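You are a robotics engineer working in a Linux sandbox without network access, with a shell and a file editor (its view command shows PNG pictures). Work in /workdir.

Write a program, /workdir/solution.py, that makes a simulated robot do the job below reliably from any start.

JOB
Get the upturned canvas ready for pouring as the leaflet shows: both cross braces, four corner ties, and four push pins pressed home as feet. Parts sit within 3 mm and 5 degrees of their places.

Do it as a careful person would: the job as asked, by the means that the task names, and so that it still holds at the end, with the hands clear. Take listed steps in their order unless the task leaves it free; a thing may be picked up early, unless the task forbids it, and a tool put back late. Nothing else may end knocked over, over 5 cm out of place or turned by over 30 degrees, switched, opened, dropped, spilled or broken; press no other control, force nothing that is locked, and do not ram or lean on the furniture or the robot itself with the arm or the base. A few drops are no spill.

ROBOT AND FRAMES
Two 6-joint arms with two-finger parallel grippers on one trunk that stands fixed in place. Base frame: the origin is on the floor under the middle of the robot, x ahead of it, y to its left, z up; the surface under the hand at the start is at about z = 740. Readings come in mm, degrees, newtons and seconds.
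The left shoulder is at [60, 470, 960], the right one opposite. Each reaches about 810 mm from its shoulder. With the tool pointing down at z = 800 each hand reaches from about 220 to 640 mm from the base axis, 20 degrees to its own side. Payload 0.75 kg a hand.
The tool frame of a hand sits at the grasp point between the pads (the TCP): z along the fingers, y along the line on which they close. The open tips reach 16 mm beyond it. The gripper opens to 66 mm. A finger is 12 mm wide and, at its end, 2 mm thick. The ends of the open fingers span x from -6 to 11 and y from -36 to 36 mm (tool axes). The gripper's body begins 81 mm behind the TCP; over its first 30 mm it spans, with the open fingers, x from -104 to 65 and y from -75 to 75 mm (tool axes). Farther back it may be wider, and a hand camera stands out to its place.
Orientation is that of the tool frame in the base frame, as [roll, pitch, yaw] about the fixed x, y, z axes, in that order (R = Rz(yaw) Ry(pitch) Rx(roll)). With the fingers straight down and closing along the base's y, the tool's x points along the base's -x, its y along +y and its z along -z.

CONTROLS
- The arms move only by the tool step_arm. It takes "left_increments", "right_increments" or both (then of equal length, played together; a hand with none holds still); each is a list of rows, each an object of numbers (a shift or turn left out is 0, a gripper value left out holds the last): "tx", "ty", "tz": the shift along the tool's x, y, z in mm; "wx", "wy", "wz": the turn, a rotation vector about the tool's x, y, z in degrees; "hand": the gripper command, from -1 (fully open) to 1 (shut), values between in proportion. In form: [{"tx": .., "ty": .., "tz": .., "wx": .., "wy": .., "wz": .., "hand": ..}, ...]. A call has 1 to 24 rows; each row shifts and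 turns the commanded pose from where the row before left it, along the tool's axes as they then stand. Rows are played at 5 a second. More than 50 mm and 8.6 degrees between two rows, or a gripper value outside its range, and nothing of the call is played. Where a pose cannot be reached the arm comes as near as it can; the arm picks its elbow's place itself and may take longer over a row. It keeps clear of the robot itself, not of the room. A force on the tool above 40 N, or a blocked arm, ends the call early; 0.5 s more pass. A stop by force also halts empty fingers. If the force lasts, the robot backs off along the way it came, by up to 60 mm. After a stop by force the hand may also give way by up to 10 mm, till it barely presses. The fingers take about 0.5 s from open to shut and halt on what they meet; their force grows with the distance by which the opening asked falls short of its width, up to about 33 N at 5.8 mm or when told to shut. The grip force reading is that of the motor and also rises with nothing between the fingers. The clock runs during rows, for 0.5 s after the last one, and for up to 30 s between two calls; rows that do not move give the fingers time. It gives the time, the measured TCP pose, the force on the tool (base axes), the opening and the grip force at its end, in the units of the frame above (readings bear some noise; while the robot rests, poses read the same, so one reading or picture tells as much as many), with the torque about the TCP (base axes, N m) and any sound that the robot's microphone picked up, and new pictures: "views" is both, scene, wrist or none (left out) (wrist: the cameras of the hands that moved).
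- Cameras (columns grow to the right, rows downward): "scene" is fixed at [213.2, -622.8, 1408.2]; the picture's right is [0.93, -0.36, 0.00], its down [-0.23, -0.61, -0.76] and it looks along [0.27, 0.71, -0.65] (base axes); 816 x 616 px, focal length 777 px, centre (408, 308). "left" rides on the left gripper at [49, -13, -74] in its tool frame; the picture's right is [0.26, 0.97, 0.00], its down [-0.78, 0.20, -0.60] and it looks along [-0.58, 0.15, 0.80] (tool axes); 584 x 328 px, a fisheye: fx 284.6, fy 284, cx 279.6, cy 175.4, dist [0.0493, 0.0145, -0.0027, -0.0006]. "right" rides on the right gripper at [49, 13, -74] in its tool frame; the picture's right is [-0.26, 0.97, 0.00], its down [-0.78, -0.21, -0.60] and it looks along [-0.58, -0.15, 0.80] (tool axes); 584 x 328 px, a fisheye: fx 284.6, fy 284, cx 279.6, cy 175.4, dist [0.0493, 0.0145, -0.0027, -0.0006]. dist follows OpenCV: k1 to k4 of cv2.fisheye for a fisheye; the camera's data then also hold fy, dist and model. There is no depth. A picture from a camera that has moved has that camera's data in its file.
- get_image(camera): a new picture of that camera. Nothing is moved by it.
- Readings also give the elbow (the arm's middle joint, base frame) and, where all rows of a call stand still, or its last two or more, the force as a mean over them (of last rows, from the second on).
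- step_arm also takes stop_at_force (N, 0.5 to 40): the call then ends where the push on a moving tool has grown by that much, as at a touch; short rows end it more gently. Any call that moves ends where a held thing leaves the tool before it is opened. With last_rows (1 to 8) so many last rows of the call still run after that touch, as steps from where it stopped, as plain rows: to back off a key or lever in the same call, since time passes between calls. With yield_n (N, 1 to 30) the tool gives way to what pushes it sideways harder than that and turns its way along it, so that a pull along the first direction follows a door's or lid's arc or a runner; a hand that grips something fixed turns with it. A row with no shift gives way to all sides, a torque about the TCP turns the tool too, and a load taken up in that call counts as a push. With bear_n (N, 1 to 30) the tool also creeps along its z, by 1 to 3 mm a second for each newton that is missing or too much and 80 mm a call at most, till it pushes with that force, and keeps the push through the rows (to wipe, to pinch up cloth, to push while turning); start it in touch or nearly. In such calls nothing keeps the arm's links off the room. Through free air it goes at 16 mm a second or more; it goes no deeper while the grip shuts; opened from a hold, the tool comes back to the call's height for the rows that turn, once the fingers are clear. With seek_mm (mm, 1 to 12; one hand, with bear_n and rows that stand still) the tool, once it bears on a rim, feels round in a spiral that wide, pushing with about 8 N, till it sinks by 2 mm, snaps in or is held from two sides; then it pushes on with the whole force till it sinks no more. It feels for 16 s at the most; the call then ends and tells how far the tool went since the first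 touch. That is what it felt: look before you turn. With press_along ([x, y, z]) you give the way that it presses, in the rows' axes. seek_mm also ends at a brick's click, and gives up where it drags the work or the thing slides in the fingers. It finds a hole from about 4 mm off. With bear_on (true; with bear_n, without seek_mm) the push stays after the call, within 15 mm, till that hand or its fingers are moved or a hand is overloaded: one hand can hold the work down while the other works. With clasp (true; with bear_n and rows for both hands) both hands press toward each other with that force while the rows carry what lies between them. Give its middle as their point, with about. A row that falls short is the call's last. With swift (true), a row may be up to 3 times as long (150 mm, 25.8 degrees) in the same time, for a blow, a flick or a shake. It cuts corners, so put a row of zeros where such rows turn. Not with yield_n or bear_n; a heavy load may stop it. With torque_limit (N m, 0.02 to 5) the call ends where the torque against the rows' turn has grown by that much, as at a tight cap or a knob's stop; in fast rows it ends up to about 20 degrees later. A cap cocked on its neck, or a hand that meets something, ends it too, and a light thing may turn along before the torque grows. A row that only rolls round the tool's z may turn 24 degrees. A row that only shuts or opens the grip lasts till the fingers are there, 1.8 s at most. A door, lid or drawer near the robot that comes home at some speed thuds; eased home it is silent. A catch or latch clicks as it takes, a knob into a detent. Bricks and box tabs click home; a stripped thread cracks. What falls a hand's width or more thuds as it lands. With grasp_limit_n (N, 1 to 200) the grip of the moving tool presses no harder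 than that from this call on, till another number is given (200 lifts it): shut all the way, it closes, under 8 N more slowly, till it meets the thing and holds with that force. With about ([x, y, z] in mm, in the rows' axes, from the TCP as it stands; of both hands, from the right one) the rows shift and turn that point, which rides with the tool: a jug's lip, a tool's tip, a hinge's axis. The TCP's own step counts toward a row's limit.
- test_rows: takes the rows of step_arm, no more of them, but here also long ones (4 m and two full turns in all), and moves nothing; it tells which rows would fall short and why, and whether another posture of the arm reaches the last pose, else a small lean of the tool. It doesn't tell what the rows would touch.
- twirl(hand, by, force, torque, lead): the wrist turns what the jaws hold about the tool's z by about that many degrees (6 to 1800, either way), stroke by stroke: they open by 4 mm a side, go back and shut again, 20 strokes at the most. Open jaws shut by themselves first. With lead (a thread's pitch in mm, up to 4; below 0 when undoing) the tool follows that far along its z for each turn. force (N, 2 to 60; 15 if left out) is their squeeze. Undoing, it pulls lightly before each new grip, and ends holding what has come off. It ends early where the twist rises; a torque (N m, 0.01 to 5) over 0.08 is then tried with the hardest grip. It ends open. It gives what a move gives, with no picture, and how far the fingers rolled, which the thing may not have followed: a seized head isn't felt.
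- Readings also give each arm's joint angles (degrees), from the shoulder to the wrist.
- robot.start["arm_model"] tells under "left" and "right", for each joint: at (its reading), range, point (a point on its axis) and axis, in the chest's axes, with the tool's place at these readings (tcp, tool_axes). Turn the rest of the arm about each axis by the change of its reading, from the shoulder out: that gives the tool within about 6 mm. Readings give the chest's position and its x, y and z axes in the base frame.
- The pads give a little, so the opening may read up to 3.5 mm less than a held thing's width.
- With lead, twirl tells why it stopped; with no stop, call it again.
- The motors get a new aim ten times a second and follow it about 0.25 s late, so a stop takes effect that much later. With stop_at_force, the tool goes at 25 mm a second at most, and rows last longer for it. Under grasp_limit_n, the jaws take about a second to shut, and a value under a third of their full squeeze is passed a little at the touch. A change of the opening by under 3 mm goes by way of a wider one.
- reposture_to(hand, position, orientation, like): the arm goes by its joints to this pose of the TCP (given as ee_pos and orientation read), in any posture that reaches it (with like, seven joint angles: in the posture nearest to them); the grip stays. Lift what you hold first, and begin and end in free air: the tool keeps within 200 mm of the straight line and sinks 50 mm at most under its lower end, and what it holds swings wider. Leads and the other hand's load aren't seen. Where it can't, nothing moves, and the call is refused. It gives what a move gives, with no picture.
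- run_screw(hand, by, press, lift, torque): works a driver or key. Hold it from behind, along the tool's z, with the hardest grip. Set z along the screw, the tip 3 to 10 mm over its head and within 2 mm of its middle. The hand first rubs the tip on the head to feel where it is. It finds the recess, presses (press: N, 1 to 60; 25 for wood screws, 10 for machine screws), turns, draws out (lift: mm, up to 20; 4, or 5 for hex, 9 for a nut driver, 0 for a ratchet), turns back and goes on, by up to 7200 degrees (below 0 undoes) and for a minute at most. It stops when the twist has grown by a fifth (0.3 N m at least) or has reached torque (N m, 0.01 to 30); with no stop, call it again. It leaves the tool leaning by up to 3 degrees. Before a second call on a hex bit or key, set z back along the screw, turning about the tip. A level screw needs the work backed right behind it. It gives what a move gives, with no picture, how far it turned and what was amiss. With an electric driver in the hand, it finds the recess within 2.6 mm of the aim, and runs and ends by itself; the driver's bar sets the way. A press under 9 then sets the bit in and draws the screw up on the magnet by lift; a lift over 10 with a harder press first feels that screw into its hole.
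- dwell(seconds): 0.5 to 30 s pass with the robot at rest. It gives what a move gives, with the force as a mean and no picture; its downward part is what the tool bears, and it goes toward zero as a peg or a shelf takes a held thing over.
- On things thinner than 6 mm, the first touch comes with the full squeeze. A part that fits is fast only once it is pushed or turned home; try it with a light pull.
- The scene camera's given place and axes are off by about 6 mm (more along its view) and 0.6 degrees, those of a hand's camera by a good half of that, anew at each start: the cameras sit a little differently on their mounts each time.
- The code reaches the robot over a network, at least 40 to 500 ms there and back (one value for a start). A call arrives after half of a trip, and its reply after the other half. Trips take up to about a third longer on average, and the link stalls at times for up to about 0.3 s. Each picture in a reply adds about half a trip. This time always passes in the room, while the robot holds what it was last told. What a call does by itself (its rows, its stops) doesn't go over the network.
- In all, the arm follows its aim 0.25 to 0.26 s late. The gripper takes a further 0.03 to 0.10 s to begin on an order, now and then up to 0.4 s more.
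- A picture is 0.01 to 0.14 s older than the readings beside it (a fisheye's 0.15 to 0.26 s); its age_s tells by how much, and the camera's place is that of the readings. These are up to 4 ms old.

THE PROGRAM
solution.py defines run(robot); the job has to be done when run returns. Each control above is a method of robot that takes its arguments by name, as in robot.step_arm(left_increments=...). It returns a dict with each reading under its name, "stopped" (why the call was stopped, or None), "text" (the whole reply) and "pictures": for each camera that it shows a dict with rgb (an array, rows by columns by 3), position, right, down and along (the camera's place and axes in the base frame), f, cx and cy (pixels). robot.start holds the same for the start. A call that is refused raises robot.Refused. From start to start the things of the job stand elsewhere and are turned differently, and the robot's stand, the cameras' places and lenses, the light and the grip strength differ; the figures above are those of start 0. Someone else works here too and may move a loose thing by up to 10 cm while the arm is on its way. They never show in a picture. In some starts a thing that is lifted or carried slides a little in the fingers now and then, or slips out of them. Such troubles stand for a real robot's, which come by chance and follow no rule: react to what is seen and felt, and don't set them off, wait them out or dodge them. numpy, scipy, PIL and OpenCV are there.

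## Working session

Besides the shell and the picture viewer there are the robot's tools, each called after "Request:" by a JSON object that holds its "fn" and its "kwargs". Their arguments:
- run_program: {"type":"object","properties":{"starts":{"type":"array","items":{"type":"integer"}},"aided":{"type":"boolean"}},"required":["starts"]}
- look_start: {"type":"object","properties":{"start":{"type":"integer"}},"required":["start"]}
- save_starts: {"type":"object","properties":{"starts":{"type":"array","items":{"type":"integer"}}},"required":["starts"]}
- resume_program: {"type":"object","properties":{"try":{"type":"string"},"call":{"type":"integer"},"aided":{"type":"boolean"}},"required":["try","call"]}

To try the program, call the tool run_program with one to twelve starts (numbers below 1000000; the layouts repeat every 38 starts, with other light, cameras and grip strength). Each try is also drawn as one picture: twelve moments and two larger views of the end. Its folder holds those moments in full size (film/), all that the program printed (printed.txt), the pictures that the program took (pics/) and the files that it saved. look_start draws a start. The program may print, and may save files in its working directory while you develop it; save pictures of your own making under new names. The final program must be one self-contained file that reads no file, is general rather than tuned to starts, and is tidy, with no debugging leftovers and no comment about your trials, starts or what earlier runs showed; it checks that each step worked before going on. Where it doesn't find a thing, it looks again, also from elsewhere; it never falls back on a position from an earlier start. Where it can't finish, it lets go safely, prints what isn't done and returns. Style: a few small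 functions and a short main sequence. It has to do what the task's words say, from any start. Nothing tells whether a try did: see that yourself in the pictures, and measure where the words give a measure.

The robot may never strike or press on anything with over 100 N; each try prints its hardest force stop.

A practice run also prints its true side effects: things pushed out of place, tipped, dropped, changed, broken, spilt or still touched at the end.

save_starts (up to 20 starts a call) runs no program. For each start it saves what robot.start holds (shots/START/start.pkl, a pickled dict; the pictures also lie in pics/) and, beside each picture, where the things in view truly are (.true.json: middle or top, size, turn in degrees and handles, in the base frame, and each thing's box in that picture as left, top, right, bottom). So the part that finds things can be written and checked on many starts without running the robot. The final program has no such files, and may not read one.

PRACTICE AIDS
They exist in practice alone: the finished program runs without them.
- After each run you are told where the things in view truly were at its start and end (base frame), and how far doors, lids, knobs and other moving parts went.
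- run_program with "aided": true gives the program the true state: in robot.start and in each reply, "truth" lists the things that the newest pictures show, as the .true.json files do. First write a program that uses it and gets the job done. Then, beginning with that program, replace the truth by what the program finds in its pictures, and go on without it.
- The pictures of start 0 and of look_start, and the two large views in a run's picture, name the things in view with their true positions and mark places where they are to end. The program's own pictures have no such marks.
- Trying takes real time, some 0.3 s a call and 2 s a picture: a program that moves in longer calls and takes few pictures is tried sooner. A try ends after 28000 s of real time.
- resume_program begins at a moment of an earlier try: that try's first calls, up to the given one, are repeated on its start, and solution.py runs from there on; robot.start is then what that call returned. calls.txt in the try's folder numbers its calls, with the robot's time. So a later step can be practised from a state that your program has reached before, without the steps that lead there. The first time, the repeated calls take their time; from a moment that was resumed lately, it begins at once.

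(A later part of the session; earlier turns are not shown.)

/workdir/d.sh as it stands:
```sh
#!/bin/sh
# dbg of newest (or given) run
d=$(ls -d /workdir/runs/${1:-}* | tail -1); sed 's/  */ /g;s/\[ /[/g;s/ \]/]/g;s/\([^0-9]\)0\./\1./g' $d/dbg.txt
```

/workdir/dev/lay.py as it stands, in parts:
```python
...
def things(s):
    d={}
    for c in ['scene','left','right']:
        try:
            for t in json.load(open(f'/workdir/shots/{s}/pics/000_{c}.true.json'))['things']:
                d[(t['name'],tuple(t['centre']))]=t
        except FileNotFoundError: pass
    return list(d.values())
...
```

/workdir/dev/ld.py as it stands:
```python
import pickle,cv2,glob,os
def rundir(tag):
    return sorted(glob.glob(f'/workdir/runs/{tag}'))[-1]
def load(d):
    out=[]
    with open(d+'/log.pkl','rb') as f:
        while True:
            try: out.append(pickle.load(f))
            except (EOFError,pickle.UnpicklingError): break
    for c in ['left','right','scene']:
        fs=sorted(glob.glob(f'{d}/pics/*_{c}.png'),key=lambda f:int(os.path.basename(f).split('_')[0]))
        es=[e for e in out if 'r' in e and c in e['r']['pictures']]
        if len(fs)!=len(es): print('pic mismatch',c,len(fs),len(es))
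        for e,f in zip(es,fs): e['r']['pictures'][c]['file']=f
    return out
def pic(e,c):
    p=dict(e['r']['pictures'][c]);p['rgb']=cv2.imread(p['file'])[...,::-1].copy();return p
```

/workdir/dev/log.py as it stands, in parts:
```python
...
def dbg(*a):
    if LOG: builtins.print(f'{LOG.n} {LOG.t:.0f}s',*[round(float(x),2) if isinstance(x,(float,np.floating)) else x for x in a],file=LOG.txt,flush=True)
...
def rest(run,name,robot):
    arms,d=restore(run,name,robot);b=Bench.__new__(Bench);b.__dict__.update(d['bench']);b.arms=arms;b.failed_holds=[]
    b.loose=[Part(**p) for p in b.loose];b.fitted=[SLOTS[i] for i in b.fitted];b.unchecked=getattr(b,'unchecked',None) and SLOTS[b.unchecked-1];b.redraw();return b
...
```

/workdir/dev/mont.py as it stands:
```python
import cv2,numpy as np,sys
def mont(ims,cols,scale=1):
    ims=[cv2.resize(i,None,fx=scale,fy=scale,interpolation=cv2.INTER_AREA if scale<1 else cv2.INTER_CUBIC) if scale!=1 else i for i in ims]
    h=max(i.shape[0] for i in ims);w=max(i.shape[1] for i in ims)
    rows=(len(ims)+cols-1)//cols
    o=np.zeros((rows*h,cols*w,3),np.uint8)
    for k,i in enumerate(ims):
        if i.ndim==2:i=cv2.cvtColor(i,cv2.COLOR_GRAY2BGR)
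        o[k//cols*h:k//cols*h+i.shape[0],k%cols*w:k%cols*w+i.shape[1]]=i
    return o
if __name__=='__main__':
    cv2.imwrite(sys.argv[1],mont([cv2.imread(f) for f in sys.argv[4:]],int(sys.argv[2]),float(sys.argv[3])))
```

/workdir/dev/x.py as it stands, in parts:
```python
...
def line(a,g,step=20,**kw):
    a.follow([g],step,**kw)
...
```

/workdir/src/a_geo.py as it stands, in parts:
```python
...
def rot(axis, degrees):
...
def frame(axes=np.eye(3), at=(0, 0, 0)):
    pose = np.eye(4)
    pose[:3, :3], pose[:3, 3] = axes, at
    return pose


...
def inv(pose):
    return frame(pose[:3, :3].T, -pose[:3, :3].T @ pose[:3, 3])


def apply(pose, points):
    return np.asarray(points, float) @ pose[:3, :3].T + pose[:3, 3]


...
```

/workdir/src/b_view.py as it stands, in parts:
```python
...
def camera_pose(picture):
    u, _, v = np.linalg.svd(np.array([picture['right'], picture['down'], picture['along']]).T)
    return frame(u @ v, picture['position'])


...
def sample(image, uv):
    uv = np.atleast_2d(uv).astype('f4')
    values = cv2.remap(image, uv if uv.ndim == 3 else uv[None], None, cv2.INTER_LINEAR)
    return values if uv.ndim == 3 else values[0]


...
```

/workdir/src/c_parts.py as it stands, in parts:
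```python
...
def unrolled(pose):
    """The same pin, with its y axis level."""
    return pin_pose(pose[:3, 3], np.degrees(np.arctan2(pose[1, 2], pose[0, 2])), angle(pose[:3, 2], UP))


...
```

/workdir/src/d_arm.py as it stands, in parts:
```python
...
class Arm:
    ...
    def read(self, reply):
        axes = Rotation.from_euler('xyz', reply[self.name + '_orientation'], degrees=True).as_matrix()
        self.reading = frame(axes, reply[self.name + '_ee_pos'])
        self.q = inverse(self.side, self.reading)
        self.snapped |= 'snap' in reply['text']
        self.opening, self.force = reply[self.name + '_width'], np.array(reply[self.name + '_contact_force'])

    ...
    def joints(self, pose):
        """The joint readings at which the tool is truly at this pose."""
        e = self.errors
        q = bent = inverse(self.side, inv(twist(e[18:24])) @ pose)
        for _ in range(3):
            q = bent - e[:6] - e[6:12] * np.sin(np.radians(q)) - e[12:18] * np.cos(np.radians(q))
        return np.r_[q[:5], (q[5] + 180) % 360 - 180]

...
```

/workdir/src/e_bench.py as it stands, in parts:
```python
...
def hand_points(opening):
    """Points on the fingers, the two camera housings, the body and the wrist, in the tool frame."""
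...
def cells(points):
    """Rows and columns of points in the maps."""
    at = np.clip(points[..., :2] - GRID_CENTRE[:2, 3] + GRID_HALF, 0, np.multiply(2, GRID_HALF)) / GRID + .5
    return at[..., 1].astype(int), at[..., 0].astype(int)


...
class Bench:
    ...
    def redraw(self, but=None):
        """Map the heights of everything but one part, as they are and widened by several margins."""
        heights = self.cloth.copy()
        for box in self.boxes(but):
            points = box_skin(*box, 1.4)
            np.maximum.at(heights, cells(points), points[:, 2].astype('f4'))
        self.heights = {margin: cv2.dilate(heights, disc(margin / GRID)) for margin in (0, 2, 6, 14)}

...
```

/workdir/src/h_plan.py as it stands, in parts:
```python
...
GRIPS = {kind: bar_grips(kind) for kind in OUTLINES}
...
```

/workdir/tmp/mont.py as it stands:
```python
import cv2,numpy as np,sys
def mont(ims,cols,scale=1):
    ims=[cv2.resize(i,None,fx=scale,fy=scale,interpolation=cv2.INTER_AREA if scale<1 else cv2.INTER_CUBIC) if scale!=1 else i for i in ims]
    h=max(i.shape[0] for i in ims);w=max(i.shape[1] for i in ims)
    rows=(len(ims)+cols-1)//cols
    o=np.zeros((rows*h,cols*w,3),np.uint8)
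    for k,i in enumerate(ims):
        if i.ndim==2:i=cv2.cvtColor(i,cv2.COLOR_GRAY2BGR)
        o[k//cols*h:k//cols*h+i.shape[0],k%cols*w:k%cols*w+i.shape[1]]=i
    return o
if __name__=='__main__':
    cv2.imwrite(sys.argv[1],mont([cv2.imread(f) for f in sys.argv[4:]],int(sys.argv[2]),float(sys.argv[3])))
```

```bash
cd /workdir && ls runs/031_start26/ | grep -v ck_ ; ls runs/031_start26/film | head -20; cat dev/why.py; cat dev/t8.py; cat dev/lib.py | head -60
```

```text
calls.txt
dbg.txt
film
film.png
log.pkl
pics
printed.txt
solution.py
00_0s.png
01_44s.png
02_101s.png
03_151s.png
04_233s.png
05_367s.png
06_522s.png
07_824s.png
08_965s.png
09_1134s.png
10_1400s.png
11_1601s.png
from lib import *
import sys
ims=[]
for a in sys.argv[1:]:
    run,ck,kind=a.split(':');b=rest(run,ck,None);part=[p for p in b.loose if p.kind==kind][0];b.redraw(but=part);R=[]
    pose=unrolled(part.pose) if kind=='pin' else part.pose
    for skew,roll,arm,g in itertools.product((0,-14,14,-26,26) if kind=='pin' else (0,),range(0,360,10) if kind=='pin' else (0,180),b.arms,GRIPS[kind]):
        t=pose@frame(rot('z',roll));tool=frame(rot('z',skew)@t[:3,:3],t[:3,3])@g.tool
        if tool[2,2]>-.55 or abs(tool[2,1])>.55:continue
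        s=strain(arm,tool,36)
        if s==np.inf:continue
        H=hand_points(g.width+4);P=apply(tool,H);f=H[:,2]>-30
        d=np.where(f,1.3-(P[:,2]-b.heights[0][cells(P)]),3-(P[:,2]-b.heights[2][cells(P)]));i=d.argmax()
        R.append((round(float(d[i]),1),arm.name,g.width,skew,round(float(s),1),str(tool[:3,2].round(2)),str(H[i].round()),str(P[i].round())))
    print(a,part.pose[:3,3],len(R))
    for r in sorted(R)[:5]:print(*r)
    im=cv2.applyColorMap(np.clip((b.heights[0]-740)*4,0,255).astype('u1').T[::-1,::-1].copy(),cv2.COLORMAP_JET);ims.append(im)
cv2.imwrite('../tmp/a.jpg',mont(ims,3))
from lib import *
import sys,time
b=rest(sys.argv[1],sys.argv[2],None)
kind=(sys.argv+['pin'])[3]
options=list(itertools.product(b.arms,GRIPS[kind]))
print(apply(b.leaflet,[[-152,-210,0],[-152,210,0]]),b.board[:2,3])
for part in [p for p in b.loose if p.kind==kind]:
    b.redraw(but=part);t=ways_to_take(b,part,options)
    print(part.pose[:3,3],part.pose[:3,2],{a.name:sorted((round(float(h.cost),1),int(h.grip.width)) for k,h in t.items() if k[0] is a)[:3] for a in b.arms})
import glob
exec(''.join(open(f).read() for f in sorted(glob.glob('/workdir/src/[a-z]_*.py')))+open('/workdir/dev/log.py').read())
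from ld import *
from mont import mont
def looks(d):
    L=load(d);o=[]
    for i,b in enumerate(L):
        if 'look' in b:
            a=next(e for e in L[i::-1] if 'r' in e and b['look'] in e['r']['pictures'])
            b=dict(b);b['e']=a;o.append(b)
    return o
def mkview(b,margin=6):
    p=pic(b['e'],b['look']);v=View(p,b['camera'],b['gains']).past_fingers(b['pose'],b['opening'],margin);v.bgr=p['rgb'][...,::-1].copy();v.tool=b['pose'];v.n=b['n'];return v
def crop(v,P,r,k,im=None):
    u=v.project(np.array(P,float));im=v.bgr if im is None else im
    return cv2.resize(cv2.getRectSubPix(im,(2*r,2*r),(float(u[0]),float(u[1]))),None,fx=k,fy=k,interpolation=cv2.INTER_CUBIC)
def drawpin(v,pose,im,col=(0,255,0),k=1,o=(0,0)):
    ax=unit(np.cross(pose[:3,2],pose[:3,3]-v.camera[:3,3]))
    for s in (-1,1):
        P=pose[:3,3]+PIN_PROFILE[:,:1]*pose[:3,2]+s*PIN_PROFILE[:,1:]*ax
        cv2.polylines(im,[(((v.project(P)-o+.5)*k-.5)*16).astype('i4')],False,col,1,cv2.LINE_AA,4)
    cv2.circle(im,tuple((((v.project(apply(pose,NEEDLE_TIP))-o+.5)*k-.5)).astype(int).tolist()),2,col,-1)
def pincrop(v,poses,P,mm=36,size=200):
    r=int(mm*285/norm(v.camera[:3,3]-P));k=size/(2*r);im=crop(v,P,r,k);o=v.project(np.array(P,float))-r+.5
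    for p in poses:drawpin(v,p,im,k=k,o=o)
    return im
```

View /workdir/runs/031_start26/film/05_367s.png

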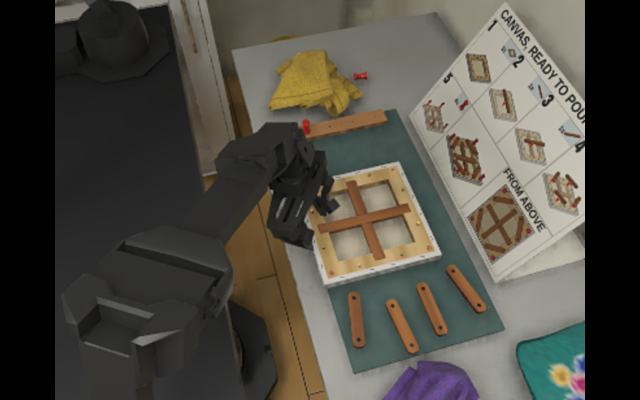

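```bash
cd /workdir/dev && ls ../runs/031_start26 | grep ck_2; python3 t8.py 031_start26 2_200 tie; python3 why.py 031_start26:2_200:tie
```

```text
ck_2_170.pkl
ck_2_175.pkl
ck_2_200.pkl
ck_2_224.pkl
ck_2_248.pkl
ck_2_272.pkl
ck_2_296.pkl
ck_2_320.pkl
ck_2_344.pkl
ck_2_368.pkl
ck_2_393.pkl
[[ 647. -228.  740.]
 [ 647.  192.  740.]] [484. -42.]
[ 454.71 -257.7   749.05] [ 0. -0.  1.] {'left': [], 'right': [(1.2, 20), (1.3, 20), (1.3, 20)]}
[ 585.58 -223.77  749.84] [-0.   -0.01  1.  ] {'left': [], 'right': [(0.7, 20), (0.7, 20), (1.0, 20)]}
[ 384.16 -226.05  749.29] [-0.01  0.    1.  ] {'left': [], 'right': [(1.1, 20), (1.2, 20), (1.2, 20)]}
[ 514.07 -242.24  749.66] [-0.01 -0.    1.  ] {'left': [], 'right': [(0.5, 20), (0.6, 20), (0.6, 20)]}
031_start26:2_200:tie [ 454.71 -257.7   749.05] 66
0.8 right 20.0 0 0.0 [ 0.01 -0.14 -0.99] [ -2. -14.  16.] [ 467. -238.  747.]
0.8 right 20.0 0 0.0 [ 0.01 -0.14 -0.99] [ -2. -14.  16.] [ 469. -256.  746.]
0.8 right 20.0 0 0.0 [ 0.01 -0.14 -0.99] [ -2. -14.  16.] [ 470. -272.  746.]
0.8 right 20.0 0 0.0 [ 0.01 -0.14 -0.99] [ 7. 14. 16.] [ 466. -232.  747.]
0.8 right 20.0 0 0.0 [ 0.01 -0.14 -0.99] [ 7. 14. 16.] [ 468. -248.  747.]
```

```bash
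cd /workdir; cat dev/t6.py; cat tmp/lay.py
```

```text
from sv import *
import lib,time
b=rest('017_start22','cal',None)
b.failed_grips=[];b.unchecked=None
for a in b.arms:a.errors*=0
for s in map(int,sys.argv[1:]):
    T=tlay.things(s);g=lambda n:[t for t in T if n in t['name']];rs=np.random.RandomState(s)
    B=g('board')[0];C=g('canvas')[0];L=g('leaflet')
    b.board=flat(*B['centre'][:2],743,0);b.canvas=flat(*C['centre'][:2],764,(C['yaw']+45)%90-45)
    L=L[0]['centre'] if L else np.add(B['centre'],[258,0,0]);b.leaflet=frame(rot('y',-61),[L[0]-99,L[1],740])@shift(152)
    b.fitted=[];b.loose=[Part('lower brace' if t['tilt']<90 else 'upper brace',flat(*t['centre'],t['yaw'])) for t in g('brace')]+[Part('tie',flat(*t['centre'],t['yaw'])@shift(z=.5)) for t in g('tie')]
    b.loose+=[Part('pin',pin_pose(t['centre'],t['yaw']+rs.choice([-90,90]),t['tilt'])) for t in g('pin')]
    for p in b.loose:
        if p.kind=='pin' and abs(p.pose[2,2])>.5:p.pose=p.pose@shift(z=4.5)
    o=f'{s}: ';t0=time.time()
    for slot in SLOTS:
        for k in range(3):
            try:m=plan(b,slot)
            except Trouble:o+=f'FAIL{[p.pose[:3,3].round().tolist() for p in b.loose if p.kind==slot.kind]} ';break
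            o+=f"{m.arm.name[0]}{angle(m.take.tool[:3,2],-UP):.0f}/{angle(m.put.tool[:3,2],-UP):.0f}:{m.cost:.0f}"+(' ' if m.final else f"@{m.put.part[2,3]-700:.0f}>")
            if m.final:b.loose.remove(m.part);break
            m.part.pose=m.put.part
        b.fitted.append(slot)
    print(o,f'{time.time()-t0:.0f}s',flush=True)
import json,pickle,sys
def things(s):
    d={}
    for c in ['scene','left','right']:
        try:
            for t in json.load(open(f'/workdir/shots/{s}/pics/000_{c}.true.json'))['things']:
                d[(t['name'],tuple(t['centre']))]=t
        except FileNotFoundError: pass
    return list(d.values())
if __name__=='__main__':
  for s in map(int,sys.argv[1:]):
    T=things(s)
    o=f'{s}:'
    for n,a in [('prep board','B'),('upturned canvas','C'),('cross brace','br'),('leaflet','L'),('corner tie','T'),('red push pin','P')]:
        o+=f' {a} '+'|'.join(f"{int(t['centre'][0])},{int(t['centre'][1])}"+(f",{int(t['centre'][2])}" if a=='P' else '')+(f" {int(t['yaw'])}" if a not in('B','L') else '')+(f" t{t['tilt']}" if t['tilt'] not in (0,91) else '') for t in T if t['name']==n)
    print(o)
```

```bash
cd /workdir/dev && cat > tbl.py <<'E'
from lib import *
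import pickle,sys
sys.path.insert(0,'../tmp');import lay
ims=[]
for s in (0,3,7,11,25,26,30,35):
    d=pickle.load(open(f'../shots/{s}/start.pkl','rb'));p=d['pictures']['scene']
    x,y=np.meshgrid(np.arange(750,100,-2.),np.arange(500,-450,-2.),indexing='ij')
    P=np.dstack([x,y,0*x+740]);c=apply(inv(camera_pose(p)),P);uv=c[...,:2]/c[...,2:]*p['f']+[p['cx'],p['cy']]
    im=sample(p['rgb'][...,::-1].copy(),uv)
    for X in range(150,400,50):cv2.line(im,(0,(750-X)//2),(60,(750-X)//2),(0,0,255),1);cv2.putText(im,str(X),(62,(750-X)//2+4),0,.35,(0,0,255))
    B=[t for t in lay.things(s) if 'board' in t['name']][0];cv2.putText(im,f"{s} B{B['centre'][:2]}",(5,15),0,.5,(0,0,255));ims.append(im)
cv2.imwrite('../tmp/a.jpg',mont(ims,3))
E
python3 tbl.py
```

```text
(no output)
```

View /workdir/tmp/a.jpg

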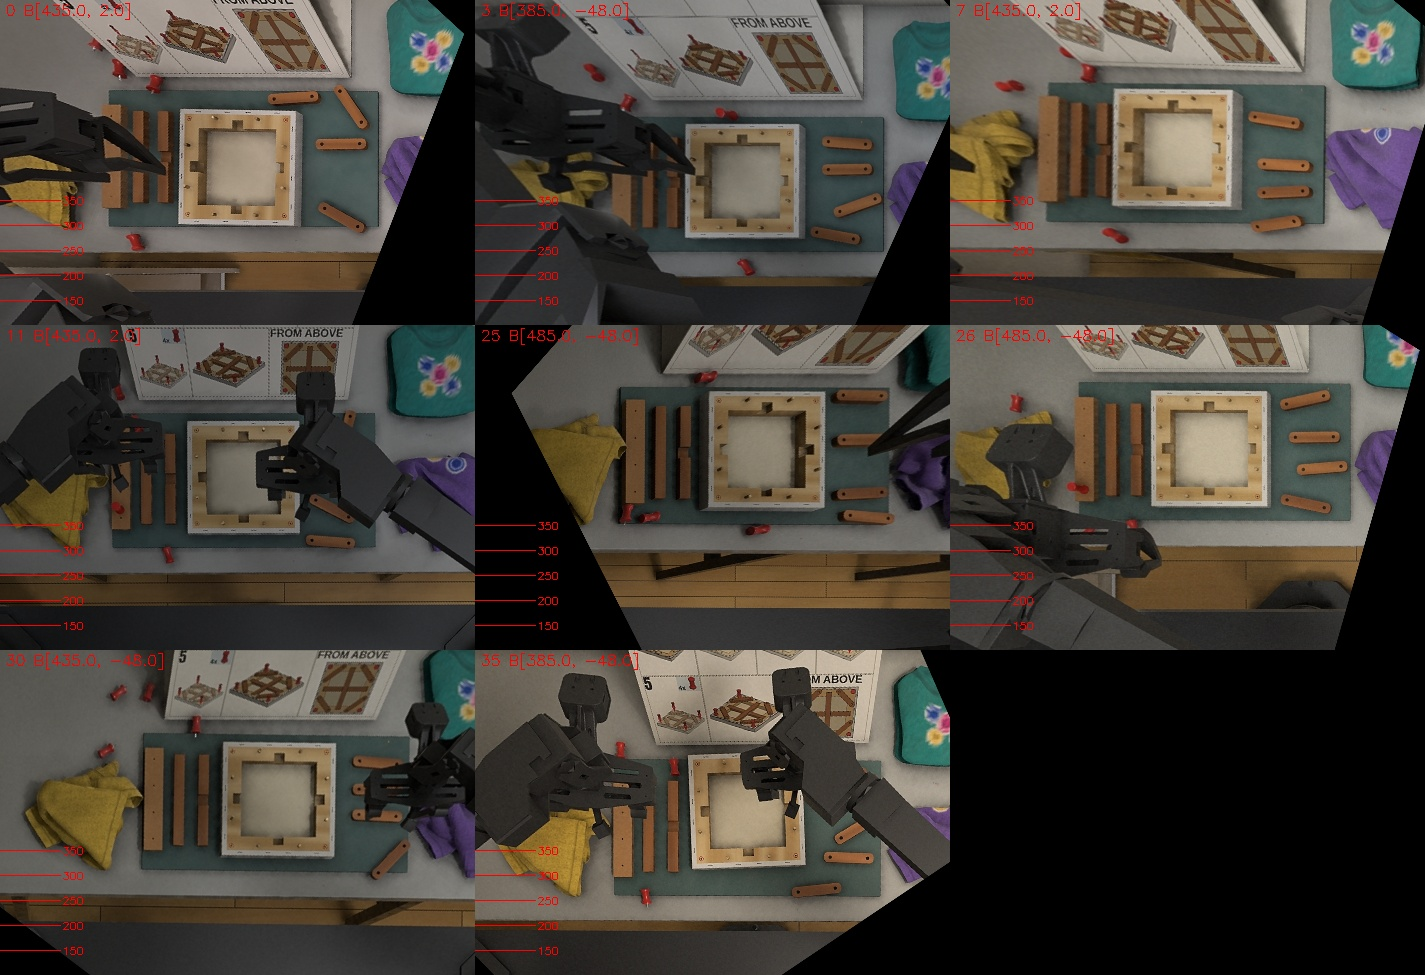

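```bash
cd /workdir && ./d.sh 031_start21 | awk '$1>=540 && $1<=640' | grep -E 'PLAN|at \[|shut|TROUBLE|firm' | cut -c1-200; cd dev; cat ov.py | head -30; python3 - <<'E'
from lib import *
L=load('031_start21')
for b in L:
    if 553<=b['n']<=564:
        if 'glide' in b: print(b['n'],b['glide'],b['force'],b['lead'])
        if 'r' in b and b['n']==564: print(b['r']['text'])
E
python3 ov.py 031_start21 548,553,566 3 100,0,484,328 1.3
```

```text
544 1037s PLAN pin left True 4.83 [350.71 126.32 751.21] [400.84 45.28 778.64] 29.84 49.97
563 1065s at [1.23 -.99 1.75 .2] [-4.2 4.5 11.8]
573 1078s TROUBLE stopped in row 1 (left hand): the force on the tool passed its limit at 40 N (the readings are from after the stop); the commanded pose is now the measured one
600 1133s PLAN pin left True 5.43 [347.57 128.82 750.88] [400.27 45.03 778.5] 41.53 35.0
605 1152s PLAN pin left True 6.19 [348.1 128.74 751.06] [400.27 45.03 778.5] 28.17 50.0
615 1171s at [.16 -.24 .14 -.18] [-.2 .9 1.2]
616 1172s shut 12.0 18
618 1174s firm 12.0 50.71
620 1179s firm 12.0 50.32
from lib import *
import sys
def fitsof(d):
    o={}
    for e in load(d):
        if 'fit' in e:o.setdefault(e['n'],[]).append((e['kind'],e['fit']))
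        if 'study' in e:o.setdefault(e['n'],[]).append(('pin',e['study']))
    return o
def draw(v,F,k=2):
    im=cv2.resize(v.bgr,None,fx=k,fy=k,interpolation=cv2.INTER_CUBIC)
    for kind,P in F:
        if kind=='pin':drawpin(v,P,im,k=k);continue
        E=canvas_edges(v,P) if kind=='canvas' else bar_edges(kind,v,P)
        _,_,off,seen=find_edges(v,P,E,2)
        for u,o,s in zip(v.project(apply(P,E[:,:3])),off,seen):
            if s:cv2.circle(im,tuple((((u+.5)*k-.5)*16).astype(int).tolist()),14,((0,255,0) if kind!='canvas' else (255,120,0)) if abs(o)<1.2 else (255,0,255),-1,cv2.LINE_AA,4)
    return im
if __name__=='__main__':
    d=rundir(sys.argv[1]);F=fitsof(d);B=looks(d);ims=[]
    box=[int(x) for x in sys.argv[4].split(',')] if len(sys.argv)>4 else [100,0,470,280];k=float(sys.argv[5]) if len(sys.argv)>5 else 2
    for n in map(int,sys.argv[2].split(',')):
        b=min(B,key=lambda b:abs(b['n']-abs(n)));im=draw(mkview(b),F.get(b['n'],[]) if n>0 else [],k)[int(box[1]*k):int(box[3]*k),int(box[0]*k):int(box[2]*k)].copy();cv2.putText(im,str(b['n']),(5,20),0,.6,(0,255,255),2);ims.append(im)
    cv2.imwrite('/workdir/tmp/a.jpg',mont(ims,int(sys.argv[3]) if len(sys.argv)>3 else 2))Traceback (most recent call last):
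  File "<stdin>", line 2, in <module>
  File "/workdir/dev/ld.py", line 6, in load
    with open(d+'/log.pkl','rb') as f:
         ~~~~^^^^^^^^^^^^^^^^^^^
FileNotFoundError: [Errno 2] No such file or directory: '031_start21/log.pkl'
```

View /workdir/tmp/a.jpg

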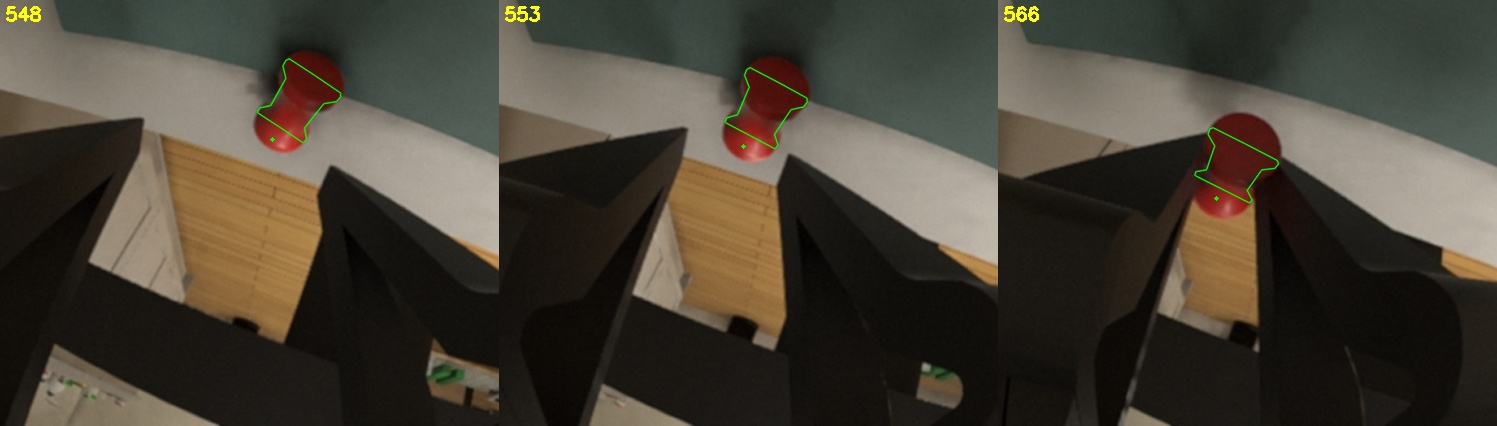

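```bash
cd /workdir && python3 - <<'E'
import glob,re,numpy as np
R=[]
for f in sorted(glob.glob('runs/02[45]_*/dbg.txt')+glob.glob('runs/031_*/dbg.txt')):
    L=open(f).read().split('\n')
    for i,l in enumerate(L):
        m=re.match(r'(\d+) \S+ at \[(.*?)\] \[(.*?)\]',l)
        if m:
            a=np.array(m[2].split(),float);F=np.array(m[3].split(),float);R.append((F[2],f.split('/')[1],m[1],a,F,L[i+1][:60]))
print(len(R),np.percentile([r[0] for r in R],[5,25,50,75,90,95,99]))
for r in sorted(R,key=lambda r:-r[0])[:22]:print(*r[1:])
print(np.percentile([r[3][2] for r in R],[1,5,25,50,75,95,99]))
E
```

```text
591 [-0.25  0.8   1.4   1.9   3.    5.4  11.81]
031_start24 195 [-0.75  1.47 -1.52  0.07] [-5.5  6.5 19.3] 196 373s shut 19.0 20.0
031_start49 196 [ 0.99 -1.72 -2.64  0.17] [-3.1 11.6 18. ] 197 338s !! ['stopped in row 1 (left hand): the force on the
031_start32 517 [-0.81  0.82 -2.25  0.2 ] [-5.   5.3 14.1] 518 934s shut 11.4 18
031_start57 67 [ 0.22 -0.29 -2.35  0.36] [-5.   5.  13.5] 68 147s shut 19.1 20.0
024_start13 518 [-1.36 -3.03 -8.1   0.35] [-0.6 -5.5 12.3] 518 1018s TROUBLE the fingers did not get round the pin
025_start14 711 [ 0.29  0.23 -3.23  0.01] [-6.5  3.2 11.9] 712 1180s shut 11.2 18
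031_start21 563 [ 1.23 -0.99  1.75  0.2 ] [-4.2  4.5 11.8] 564 1066s !! ['stopped in row 1 (left hand): the force on th
024_start18 595 [-0.18  0.83 -1.13 -0.24] [-8.   6.  11.3] 596 914s shut 11.5 18
025_start17 203 [-1.29 -0.14 -0.41 -0.36] [-3.4  7.  10.7] 204 336s shut 19.0 20.0
025_start7 71 [-0.43  0.02 -1.22 -0.33] [-2.   2.4 10.5] 72 171s shut 19.1 20.0
031_start24 525 [-1.09  0.93 -1.85  0.11] [-1.9  2.  10.3] 526 938s shut 13.4 18
024_start7 72 [-0.91  0.73 -1.57 -0.1 ] [-0.7  1.2  9.8] 73 176s shut 19.1 20.0
031_start69 172 [-1.44 -2.22  2.13 -0.1 ] [-4.6 -2.4  9.8] 173 305s shut 19.1 20.0
024_start13 572 [-3.19  0.49  2.08  0.22] [ 2.2 -3.7  9.4] 573 1142s shut 13.0 18
031_start49 122 [ 0.69 -0.76 -1.72 -0.22] [-4.   2.4  9. ] 123 232s shut 19.4 20.0
031_start36 255 [-0.81  0.13  0.9   0.04] [-2.  -1.9  8.6] 256 527s shut 19.0 20.0
025_start6 645 [ 0.64 -0.06  1.44 -0.15] [-2.   0.5  8.1] 646 1317s shut 11.2 18
024_start7 1061 [-0.18  0.11 -0.78 -0.07] [-1.3  2.2  7.4] 1062 2064s shut 12.5 18
024_start29 239 [ 0.98 -0.03 -0.82  0.16] [-1.8  2.5  7.3] 240 426s shut 19.1 20.0
025_start11 543 [ 0.65  0.43  0.39 -0.01] [-1.4  1.5  6.7] 544 1129s shut 12.8 18
031_start27 485 [ 0.2   0.83  0.51 -0.2 ] [-1.7 -4.   6.3] 486 868s shut 13.5 18
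024_start13 201 [ 0.    0.49 -1.35 -0.27] [-0.9  2.9  6.1] 202 406s shut 19.0 20.0
[-1.94  -0.94  -0.58  -0.1    0.555  1.845  2.954]
```

```bash
cd /workdir && python3 tmp/lay.py 25; ./d.sh 031_start25 | grep -E 'PLAN pin|leaflet|TROUBLE|board' | cut -c1-200 | head -50; ls runs/031_start25 | grep -E 'ck_[6789]' | tr '\n' ' '
```

```text
25: B 485,-48 C 485,-48 -90 br 485,98 -180|485,146 -180 t180 L  T 407,-246 -87|361,-259 86|511,-246 -89|596,-244 89 P 359,163,755 9|338,-55,749 6|636,50,749 7|362,211,755 -103
38 82s board .49 [486. -40.] .5
38 82s leaflet .6 [655.31 -74.52 740.]
59 122s board .6 [486. -42.] 1.0
59 122s leaflet .58 [646.53 -71.2 740.]
273 452s TROUBLE the tie is no longer where it was seen
299 496s board .74 [486. -42.] .5
299 496s leaflet .62 [652.27 -72.55 740.]
374 604s PLAN pin left False 33.41 [633.91 59.89 748.56] [449.47 132.69 754.5] 39.13 .0
380 630s PLAN pin left True 4.84 [363.83 213.38 753.31] [578.79 48.65 778.7] 43.3 50.0
384 648s PLAN pin left True 6.34 [364.74 213.05 752.42] [578.79 48.65 778.7] 40.25 50.0
436 736s PLAN pin left False 8.79 [356.92 170.09 752.99] [379.78 97.08 754.5] 8.92 15.0
446 785s PLAN pin left False 10.02 [357.07 169.95 751.91] [379.78 97.08 754.5] 15.0 .0
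470 835s PLAN pin right True 1.58 [378.53 99.07 754.5] [580.03 -135.04 778.61] 40.0 49.89
516 908s PLAN pin left False 14.05 [337.81 -47.49 747.71] [379.48 132.08 754.5] 30.19 20.0
520 938s PLAN pin right False 14.01 [337.41 -47. 747.03] [522.83 -251.69 754.5] 1.37 .0
542 982s PLAN pin right True .0 [522.45 -251.77 754.5] [395.84 48.6 778.25] 40.0 49.98
586 1050s TROUBLE no pin can be reached
612 1102s board .72 [486. -42.] .5
612 1102s leaflet .55 [652.24 -68.55 740.]
612 1102s TROUBLE no pin can be reached
636 1157s board .73 [486. -42.] .5
636 1157s leaflet .55 [652.27 -72.55 740.]
636 1157s PLAN pin left False 24.37 [396.29 57.98 769.65] [379.48 132.08 754.5] 56.4 30.0
643 1193s TROUBLE a pin is no longer where it was seen
667 1238s board .79 [486. -42.] .5
667 1238s leaflet .6 [655.29 -74.52 740.]
667 1238s TROUBLE no pin can be reached
691 1295s board .72 [486. -42.] .5
691 1295s leaflet .57 [652.24 -68.55 740.]
691 1295s TROUBLE no pin can be reached
715 1355s board .74 [486. -42.] .5
715 1355s leaflet .55 [652.29 -74.55 740.]
715 1355s TROUBLE no pin can be reached
739 1416s board .79 [486. -42.] .5
739 1416s leaflet .58 [655.29 -74.52 740.]
739 1416s TROUBLE no pin can be reached
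763 1473s board .72 [484. -42.] .5
763 1473s leaflet .58 [653.24 -68.52 740.]
763 1473s TROUBLE no pin can be reached
787 1532s board .75 [486. -42.] .5
787 1532s leaflet .55 [652.27 -72.55 740.]
787 1532s TROUBLE no pin can be reached
811 1589s board .79 [486. -42.] .5
811 1589s leaflet .59 [655.29 -74.52 740.]
811 1589s TROUBLE no pin can be reached
835 1650s board .72 [486. -42.] .5
835 1650s leaflet .56 [652.22 -66.55 740.]
835 1650s TROUBLE no pin can be reached
859 1707s board .74 [486. -42.] .5
859 1707s leaflet .55 [652.27 -72.55 740.]
ck_6_370.pkl ck_6_374.pkl ck_6_380.pkl ck_6_384.pkl ck_7_429.pkl ck_7_436.pkl ck_7_446.pkl ck_7_470.pkl ck_8_511.pkl ck_8_516.pkl ck_8_520.pkl ck_8_542.pkl ck_9_581.pkl ck_9_586.pkl ck_9_612.pkl ck_9_636.pkl ck_9_643.pkl ck_9_667.pkl ck_9_691.pkl ck_9_715.pkl ck_9_739.pkl ck_9_763.pkl ck_9_787.pkl ck_9_811.pkl ck_9_835.pkl ck_9_859.pkl ck_9_883.pkl 
```

View /workdir/shots/25/pics/000_scene.png

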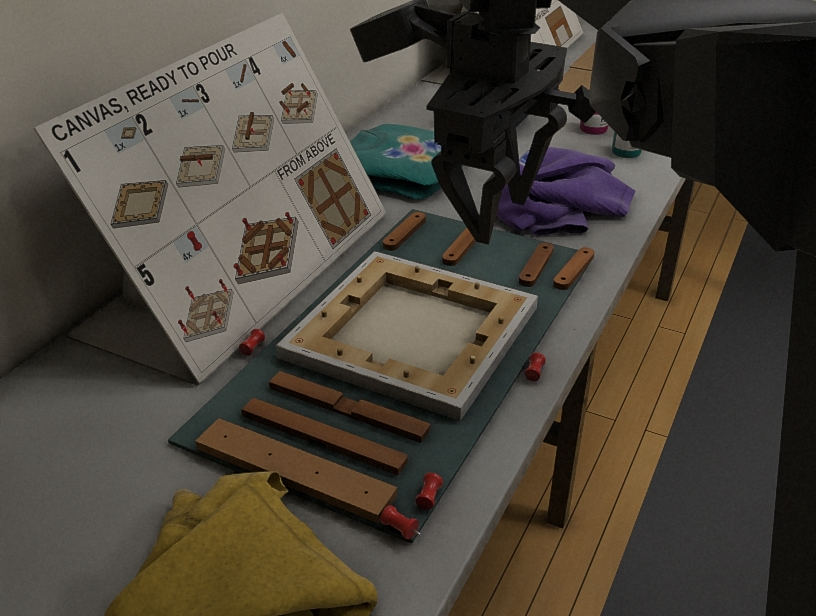

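```bash
cd /workdir/dev && python3 t8.py 031_start25 6_374 | head -5; python3 t8.py 031_start25 6_380 | head -5; cat > w2.py <<'E'
from lib import *
import sys
b=rest('031_start25','6_380',None);part=[p for p in b.loose if p.pose[0,3]>600][0];b.redraw(but=part);R=[]
pose=unrolled(part.pose);print(pose)
for skew,roll,arm,g in itertools.product((0,-8,8,-14,14,-20,20,-26,26,-32,32,-38,38),range(0,360,3),b.arms[:1],GRIPS['pin']):
    t=pose@frame(rot('z',roll));tool=frame(rot('z',skew)@t[:3,:3],t[:3,3])@g.tool
    if tool[2,2]>-.55 or abs(tool[2,1])>.55:continue
    q=arm.joints(tool)
    if q[2]<28:continue
    H=hand_points(g.width+4+abs(skew)//4);P=apply(tool,H);f=H[:,2]>-30
    d=np.where(f,1.3-(P[:,2]-b.heights[0][cells(P)]),3-(P[:,2]-b.heights[2][cells(P)]));i=d.argmax()
    R.append((g.width,skew,round(float(d[i]),1),q.round(),str(tool[:3,2].round(2)),str(H[i].round()),str(P[i].round())))
for lim in (38,33,28):
  print('elbow',lim)
  for k in sorted({r[:2] for r in R}):
    c=[r for r in R if r[:2]==k and r[3][2]>=lim]
    if c and min(r[2] for r in c)<9:print(*min(c,key=lambda r:r[2]))
E
python3 w2.py; python3 - <<'E'
import pickle
d=pickle.load(open('/workdir/shots/0/start.pkl','rb'))
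for j in d['arm_model']['left']['joints'] if 'joints' in d['arm_model']['left'] else [d['arm_model']['left']]:print(j)
E
```

```text
[[ 654.11 -282.54  740.  ]
 [ 650.44  137.44  740.  ]] [486. -42.]
[633.91  59.89 748.56] [-0.06  1.   -0.06] {'left': [(21.8, 29), (23.5, 29)], 'right': []}
[356.92 170.09 752.99] [-0.16  0.98 -0.11] {'left': [(0.8, 18), (0.8, 18), (1.6, 18)], 'right': [(9.1, 18), (11.5, 18), (19.0, 18)]}
[363.83 213.38 753.31] [ 0.98 -0.18 -0.06] {'left': [(1.8, 18), (1.9, 18), (2.0, 18)], 'right': []}
[[ 654.11 -282.54  740.  ]
 [ 650.44  137.44  740.  ]] [486. -42.]
[635.94  58.29 746.93] [-0.09  1.    0.01] {'left': [], 'right': []}
[356.92 170.09 752.99] [-0.16  0.98 -0.11] {'left': [(0.8, 18), (0.8, 18), (1.6, 18)], 'right': [(9.1, 18), (11.5, 18), (19.0, 18)]}
[363.83 213.38 753.31] [ 0.98 -0.18 -0.06] {'left': [(1.8, 18), (1.9, 18), (2.0, 18)], 'right': []}
[[ -0.    -1.    -0.09 635.94]
 [  0.01  -0.09   1.    58.29]
 [ -1.     0.     0.01 746.93]
 [  0.     0.     0.     1.  ]]
elbow 38
18 -8 8.5 [-34.  70.  38. -12.  37.  72.] [ 0.43 -0.43 -0.79] [ -6. -27. -15.] [599.  62. 757.]
18 0 7.4 [-30.  71.  38. -37.  39. -95.] [ 0.33 -0.6  -0.72] [-6. 17.  6.] [619.  64. 740.]
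18 8 7.7 [-29.  72.  41. -53.  36.  91.] [ 0.34 -0.7  -0.63] [ 11. -18.   6.] [619.  57. 740.]
18 14 6.0 [-27.  74.  38. -59.  40.  83.] [ 0.3  -0.76 -0.58] [ 5. 14. 16.] [653.  54. 743.]
18 20 5.9 [ -32.   70.   38.  -25.   38. -129.] [ 0.38 -0.52 -0.76] [-5. 18.  9.] [618.  54. 741.]
18 32 8.9 [-30.  71.  39. -36.  37.  43.] [ 0.37 -0.6  -0.71] [-2. 17. 16.] [656.  60. 745.]
18 38 8.6 [ -32.   70.   39.  -20.   36. -155.] [ 0.41 -0.49 -0.77] [  7. -18.  16.] [655.  63. 745.]
29 -38 7.9 [-37.  68.  39.   4.  38.  -7.] [ 0.5  -0.31 -0.81] [ 15. -32.  -5.] [599.  44. 758.]
29 -32 5.9 [-38.  68.  40.  12.  38. 161.] [ 0.53 -0.25 -0.81] [-11.  33.  -8.] [597.  41. 760.]
29 -26 5.4 [-39.  68.  41.  21.  37. -32.] [ 0.59 -0.21 -0.78] [ 18. -33. -12.] [596.  38. 760.]
29 -20 5.4 [-41.  69.  39.  27.  40. 137.] [ 0.61 -0.15 -0.78] [-13.  33. -12.] [598.  34. 760.]
29 -14 6.9 [-42.  70.  39.  36.  41. 124.] [ 0.66 -0.09 -0.74] [-106.   24.  -98.] [476.  58. 760.]
elbow 33
18 -14 8.7 [-33.  71.  35. -18.  40.  83.] [ 0.39 -0.48 -0.79] [ -6. -28. -15.] [599.  65. 757.]
18 -8 8.5 [-34.  70.  38. -12.  37.  72.] [ 0.43 -0.43 -0.79] [ -6. -27. -15.] [599.  62. 757.]
18 0 6.9 [-35.  71.  33.  -4.  41.  58.] [ 0.45 -0.37 -0.81] [  2. -28. -19.] [598.  65. 759.]
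18 8 7.1 [-29.  73.  34. -40.  42.  76.] [ 0.3  -0.65 -0.7 ] [ 10. -17.   9.] [620.  57. 740.]
18 14 5.4 [-29.  74.  33. -38.  43.  65.] [ 0.3  -0.63 -0.71] [ 10. -17.   9.] [619.  55. 742.]
18 20 5.8 [-30.  72.  36. -37.  40.  58.] [ 0.33 -0.61 -0.72] [ 2. 16. 16.] [653.  59. 745.]
18 32 8.4 [ -32.   71.   37.  -22.   38. -146.] [ 0.38 -0.5  -0.77] [-14.  27. -15.] [599.  63. 757.]
18 38 8.6 [ -32.   70.   39.  -20.   36. -155.] [ 0.41 -0.49 -0.77] [  7. -18.  16.] [655.  63. 745.]
29 -38 4.5 [-37.  70.  34.   4.  44. 174.] [ 0.46 -0.28 -0.84] [-11.  33.  -8.] [596.  44. 761.]
29 -32 4.5 [-38.  71.  33.   9.  46. 164.] [ 0.49 -0.23 -0.84] [-11.  33.  -8.] [598.  40. 761.]
29 -26 3.9 [-39.  71.  34.  17.  43. -28.] [ 0.55 -0.2  -0.81] [ 18. -33. -12.] [596.  37. 762.]
29 -20 3.9 [-40.  72.  33.  22.  46. 142.] [ 0.57 -0.14 -0.81] [-13.  33. -12.] [599.  34. 762.]
29 -14 3.6 [-42.  72.  33.  30.  46. 131.] [ 0.62 -0.08 -0.78] [-14.  33. -15.] [598.  30. 762.]
29 -8 8.0 [-44.  73.  33.  42.  46. -64.] [ 0.71 -0.02 -0.71] [ 65. -26. -75.] [525.  37. 768.]
elbow 28
18 -14 8.7 [-33.  71.  35. -18.  40.  83.] [ 0.39 -0.48 -0.79] [ -6. -28. -15.] [599.  65. 757.]
18 -8 7.7 [-34.  73.  31. -13.  44.  72.] [ 0.39 -0.43 -0.81] [  6. -17.   9.] [621.  61. 740.]
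18 0 6.0 [ -34.   74.   29.   -7.   46. -121.] [ 0.41 -0.38 -0.83] [-6. 17.  6.] [619.  65. 741.]
18 8 6.2 [-28.  76.  29. -39.  47.  72.] [ 0.27 -0.65 -0.71] [ 10. -17.   9.] [620.  57. 741.]
18 14 5.4 [-29.  74.  33. -38.  43.  65.] [ 0.3  -0.63 -0.71] [ 10. -17.   9.] [619.  55. 742.]
18 20 5.7 [ -30.   75.   29.  -28.   46. -131.] [ 0.31 -0.55 -0.77] [-3. 17. 13.] [621.  51. 742.]
18 26 8.0 [-29.  74.  31. -38.  44.  48.] [ 0.3  -0.63 -0.71] [ 19. -29. -15.] [598.  66. 758.]
18 32 8.4 [ -32.   71.   37.  -22.   38. -146.] [ 0.38 -0.5  -0.77] [-14.  27. -15.] [599.  63. 757.]
18 38 8.6 [ -32.   70.   39.  -20.   36. -155.] [ 0.41 -0.49 -0.77] [  7. -18.  16.] [655.  63. 745.]
29 -38 4.5 [-37.  72.  30.   4.  46.  -6.] [ 0.46 -0.28 -0.84] [ 16. -33.  -8.] [596.  44. 761.]
29 -32 4.5 [-38.  73.  28.   9.  48. -15.] [ 0.49 -0.23 -0.84] [ 16. -33.  -8.] [598.  40. 761.]
29 -26 2.3 [-39.  73.  29.  14.  49. 155.] [ 0.51 -0.18 -0.84] [-13.  33. -12.] [597.  37. 763.]
29 -20 3.9 [-40.  73.  29.  21.  48. -36.] [ 0.57 -0.14 -0.81] [ 18. -33. -12.] [599.  34. 762.]
29 -14 3.6 [-42.  73.  30.  29.  48. -48.] [ 0.62 -0.08 -0.78] [ 19. -33. -15.] [598.  30. 762.]
29 -8 6.9 [-44.  74.  30.  37.  49. 120.] [ 0.67 -0.02 -0.74] [-106.   24.  -98.] [477.  41. 760.]
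{'at': [49.59, 3.33, 0.0, 81.39, 0.02, 96.54, 49.38], 'range': [[-175.0, 175.0], [-104.0, 70.0], [0.0, 0.0], [2.0, 178.0], [-175.0, 175.0], [-105.0, 126.0], [-175.0, 175.0]], 'point': [[60.0, 470.0, -48.0], [60.0, 470.0, 0.0], [60.0, 470.0, 0.0], [109.8, 411.5, 296.0], [238.9, 259.8, 314.4], [303.5, 184.0, 323.6], [302.0, 185.7, 218.9]], 'axis': [[0.0, 0.0, -1.0], [0.7614, 0.6483, 0.0], [0.0, 0.0, 0.0], [0.7614, 0.6483, 0.0], [-0.6455, 0.7582, -0.0919], [0.7614, 0.6482, -0.0004], [0.0146, -0.0166, 0.9998]], 'slides': [False, False, False, False, False, False, False], 'tcp': [300.7, 187.3, 123.9], 'tool_axes': [[-0.9999, 0.0029, 0.0139], [0.0031, 0.9999, 0.0166], [-0.0138, 0.0166, -0.9998]]}
```

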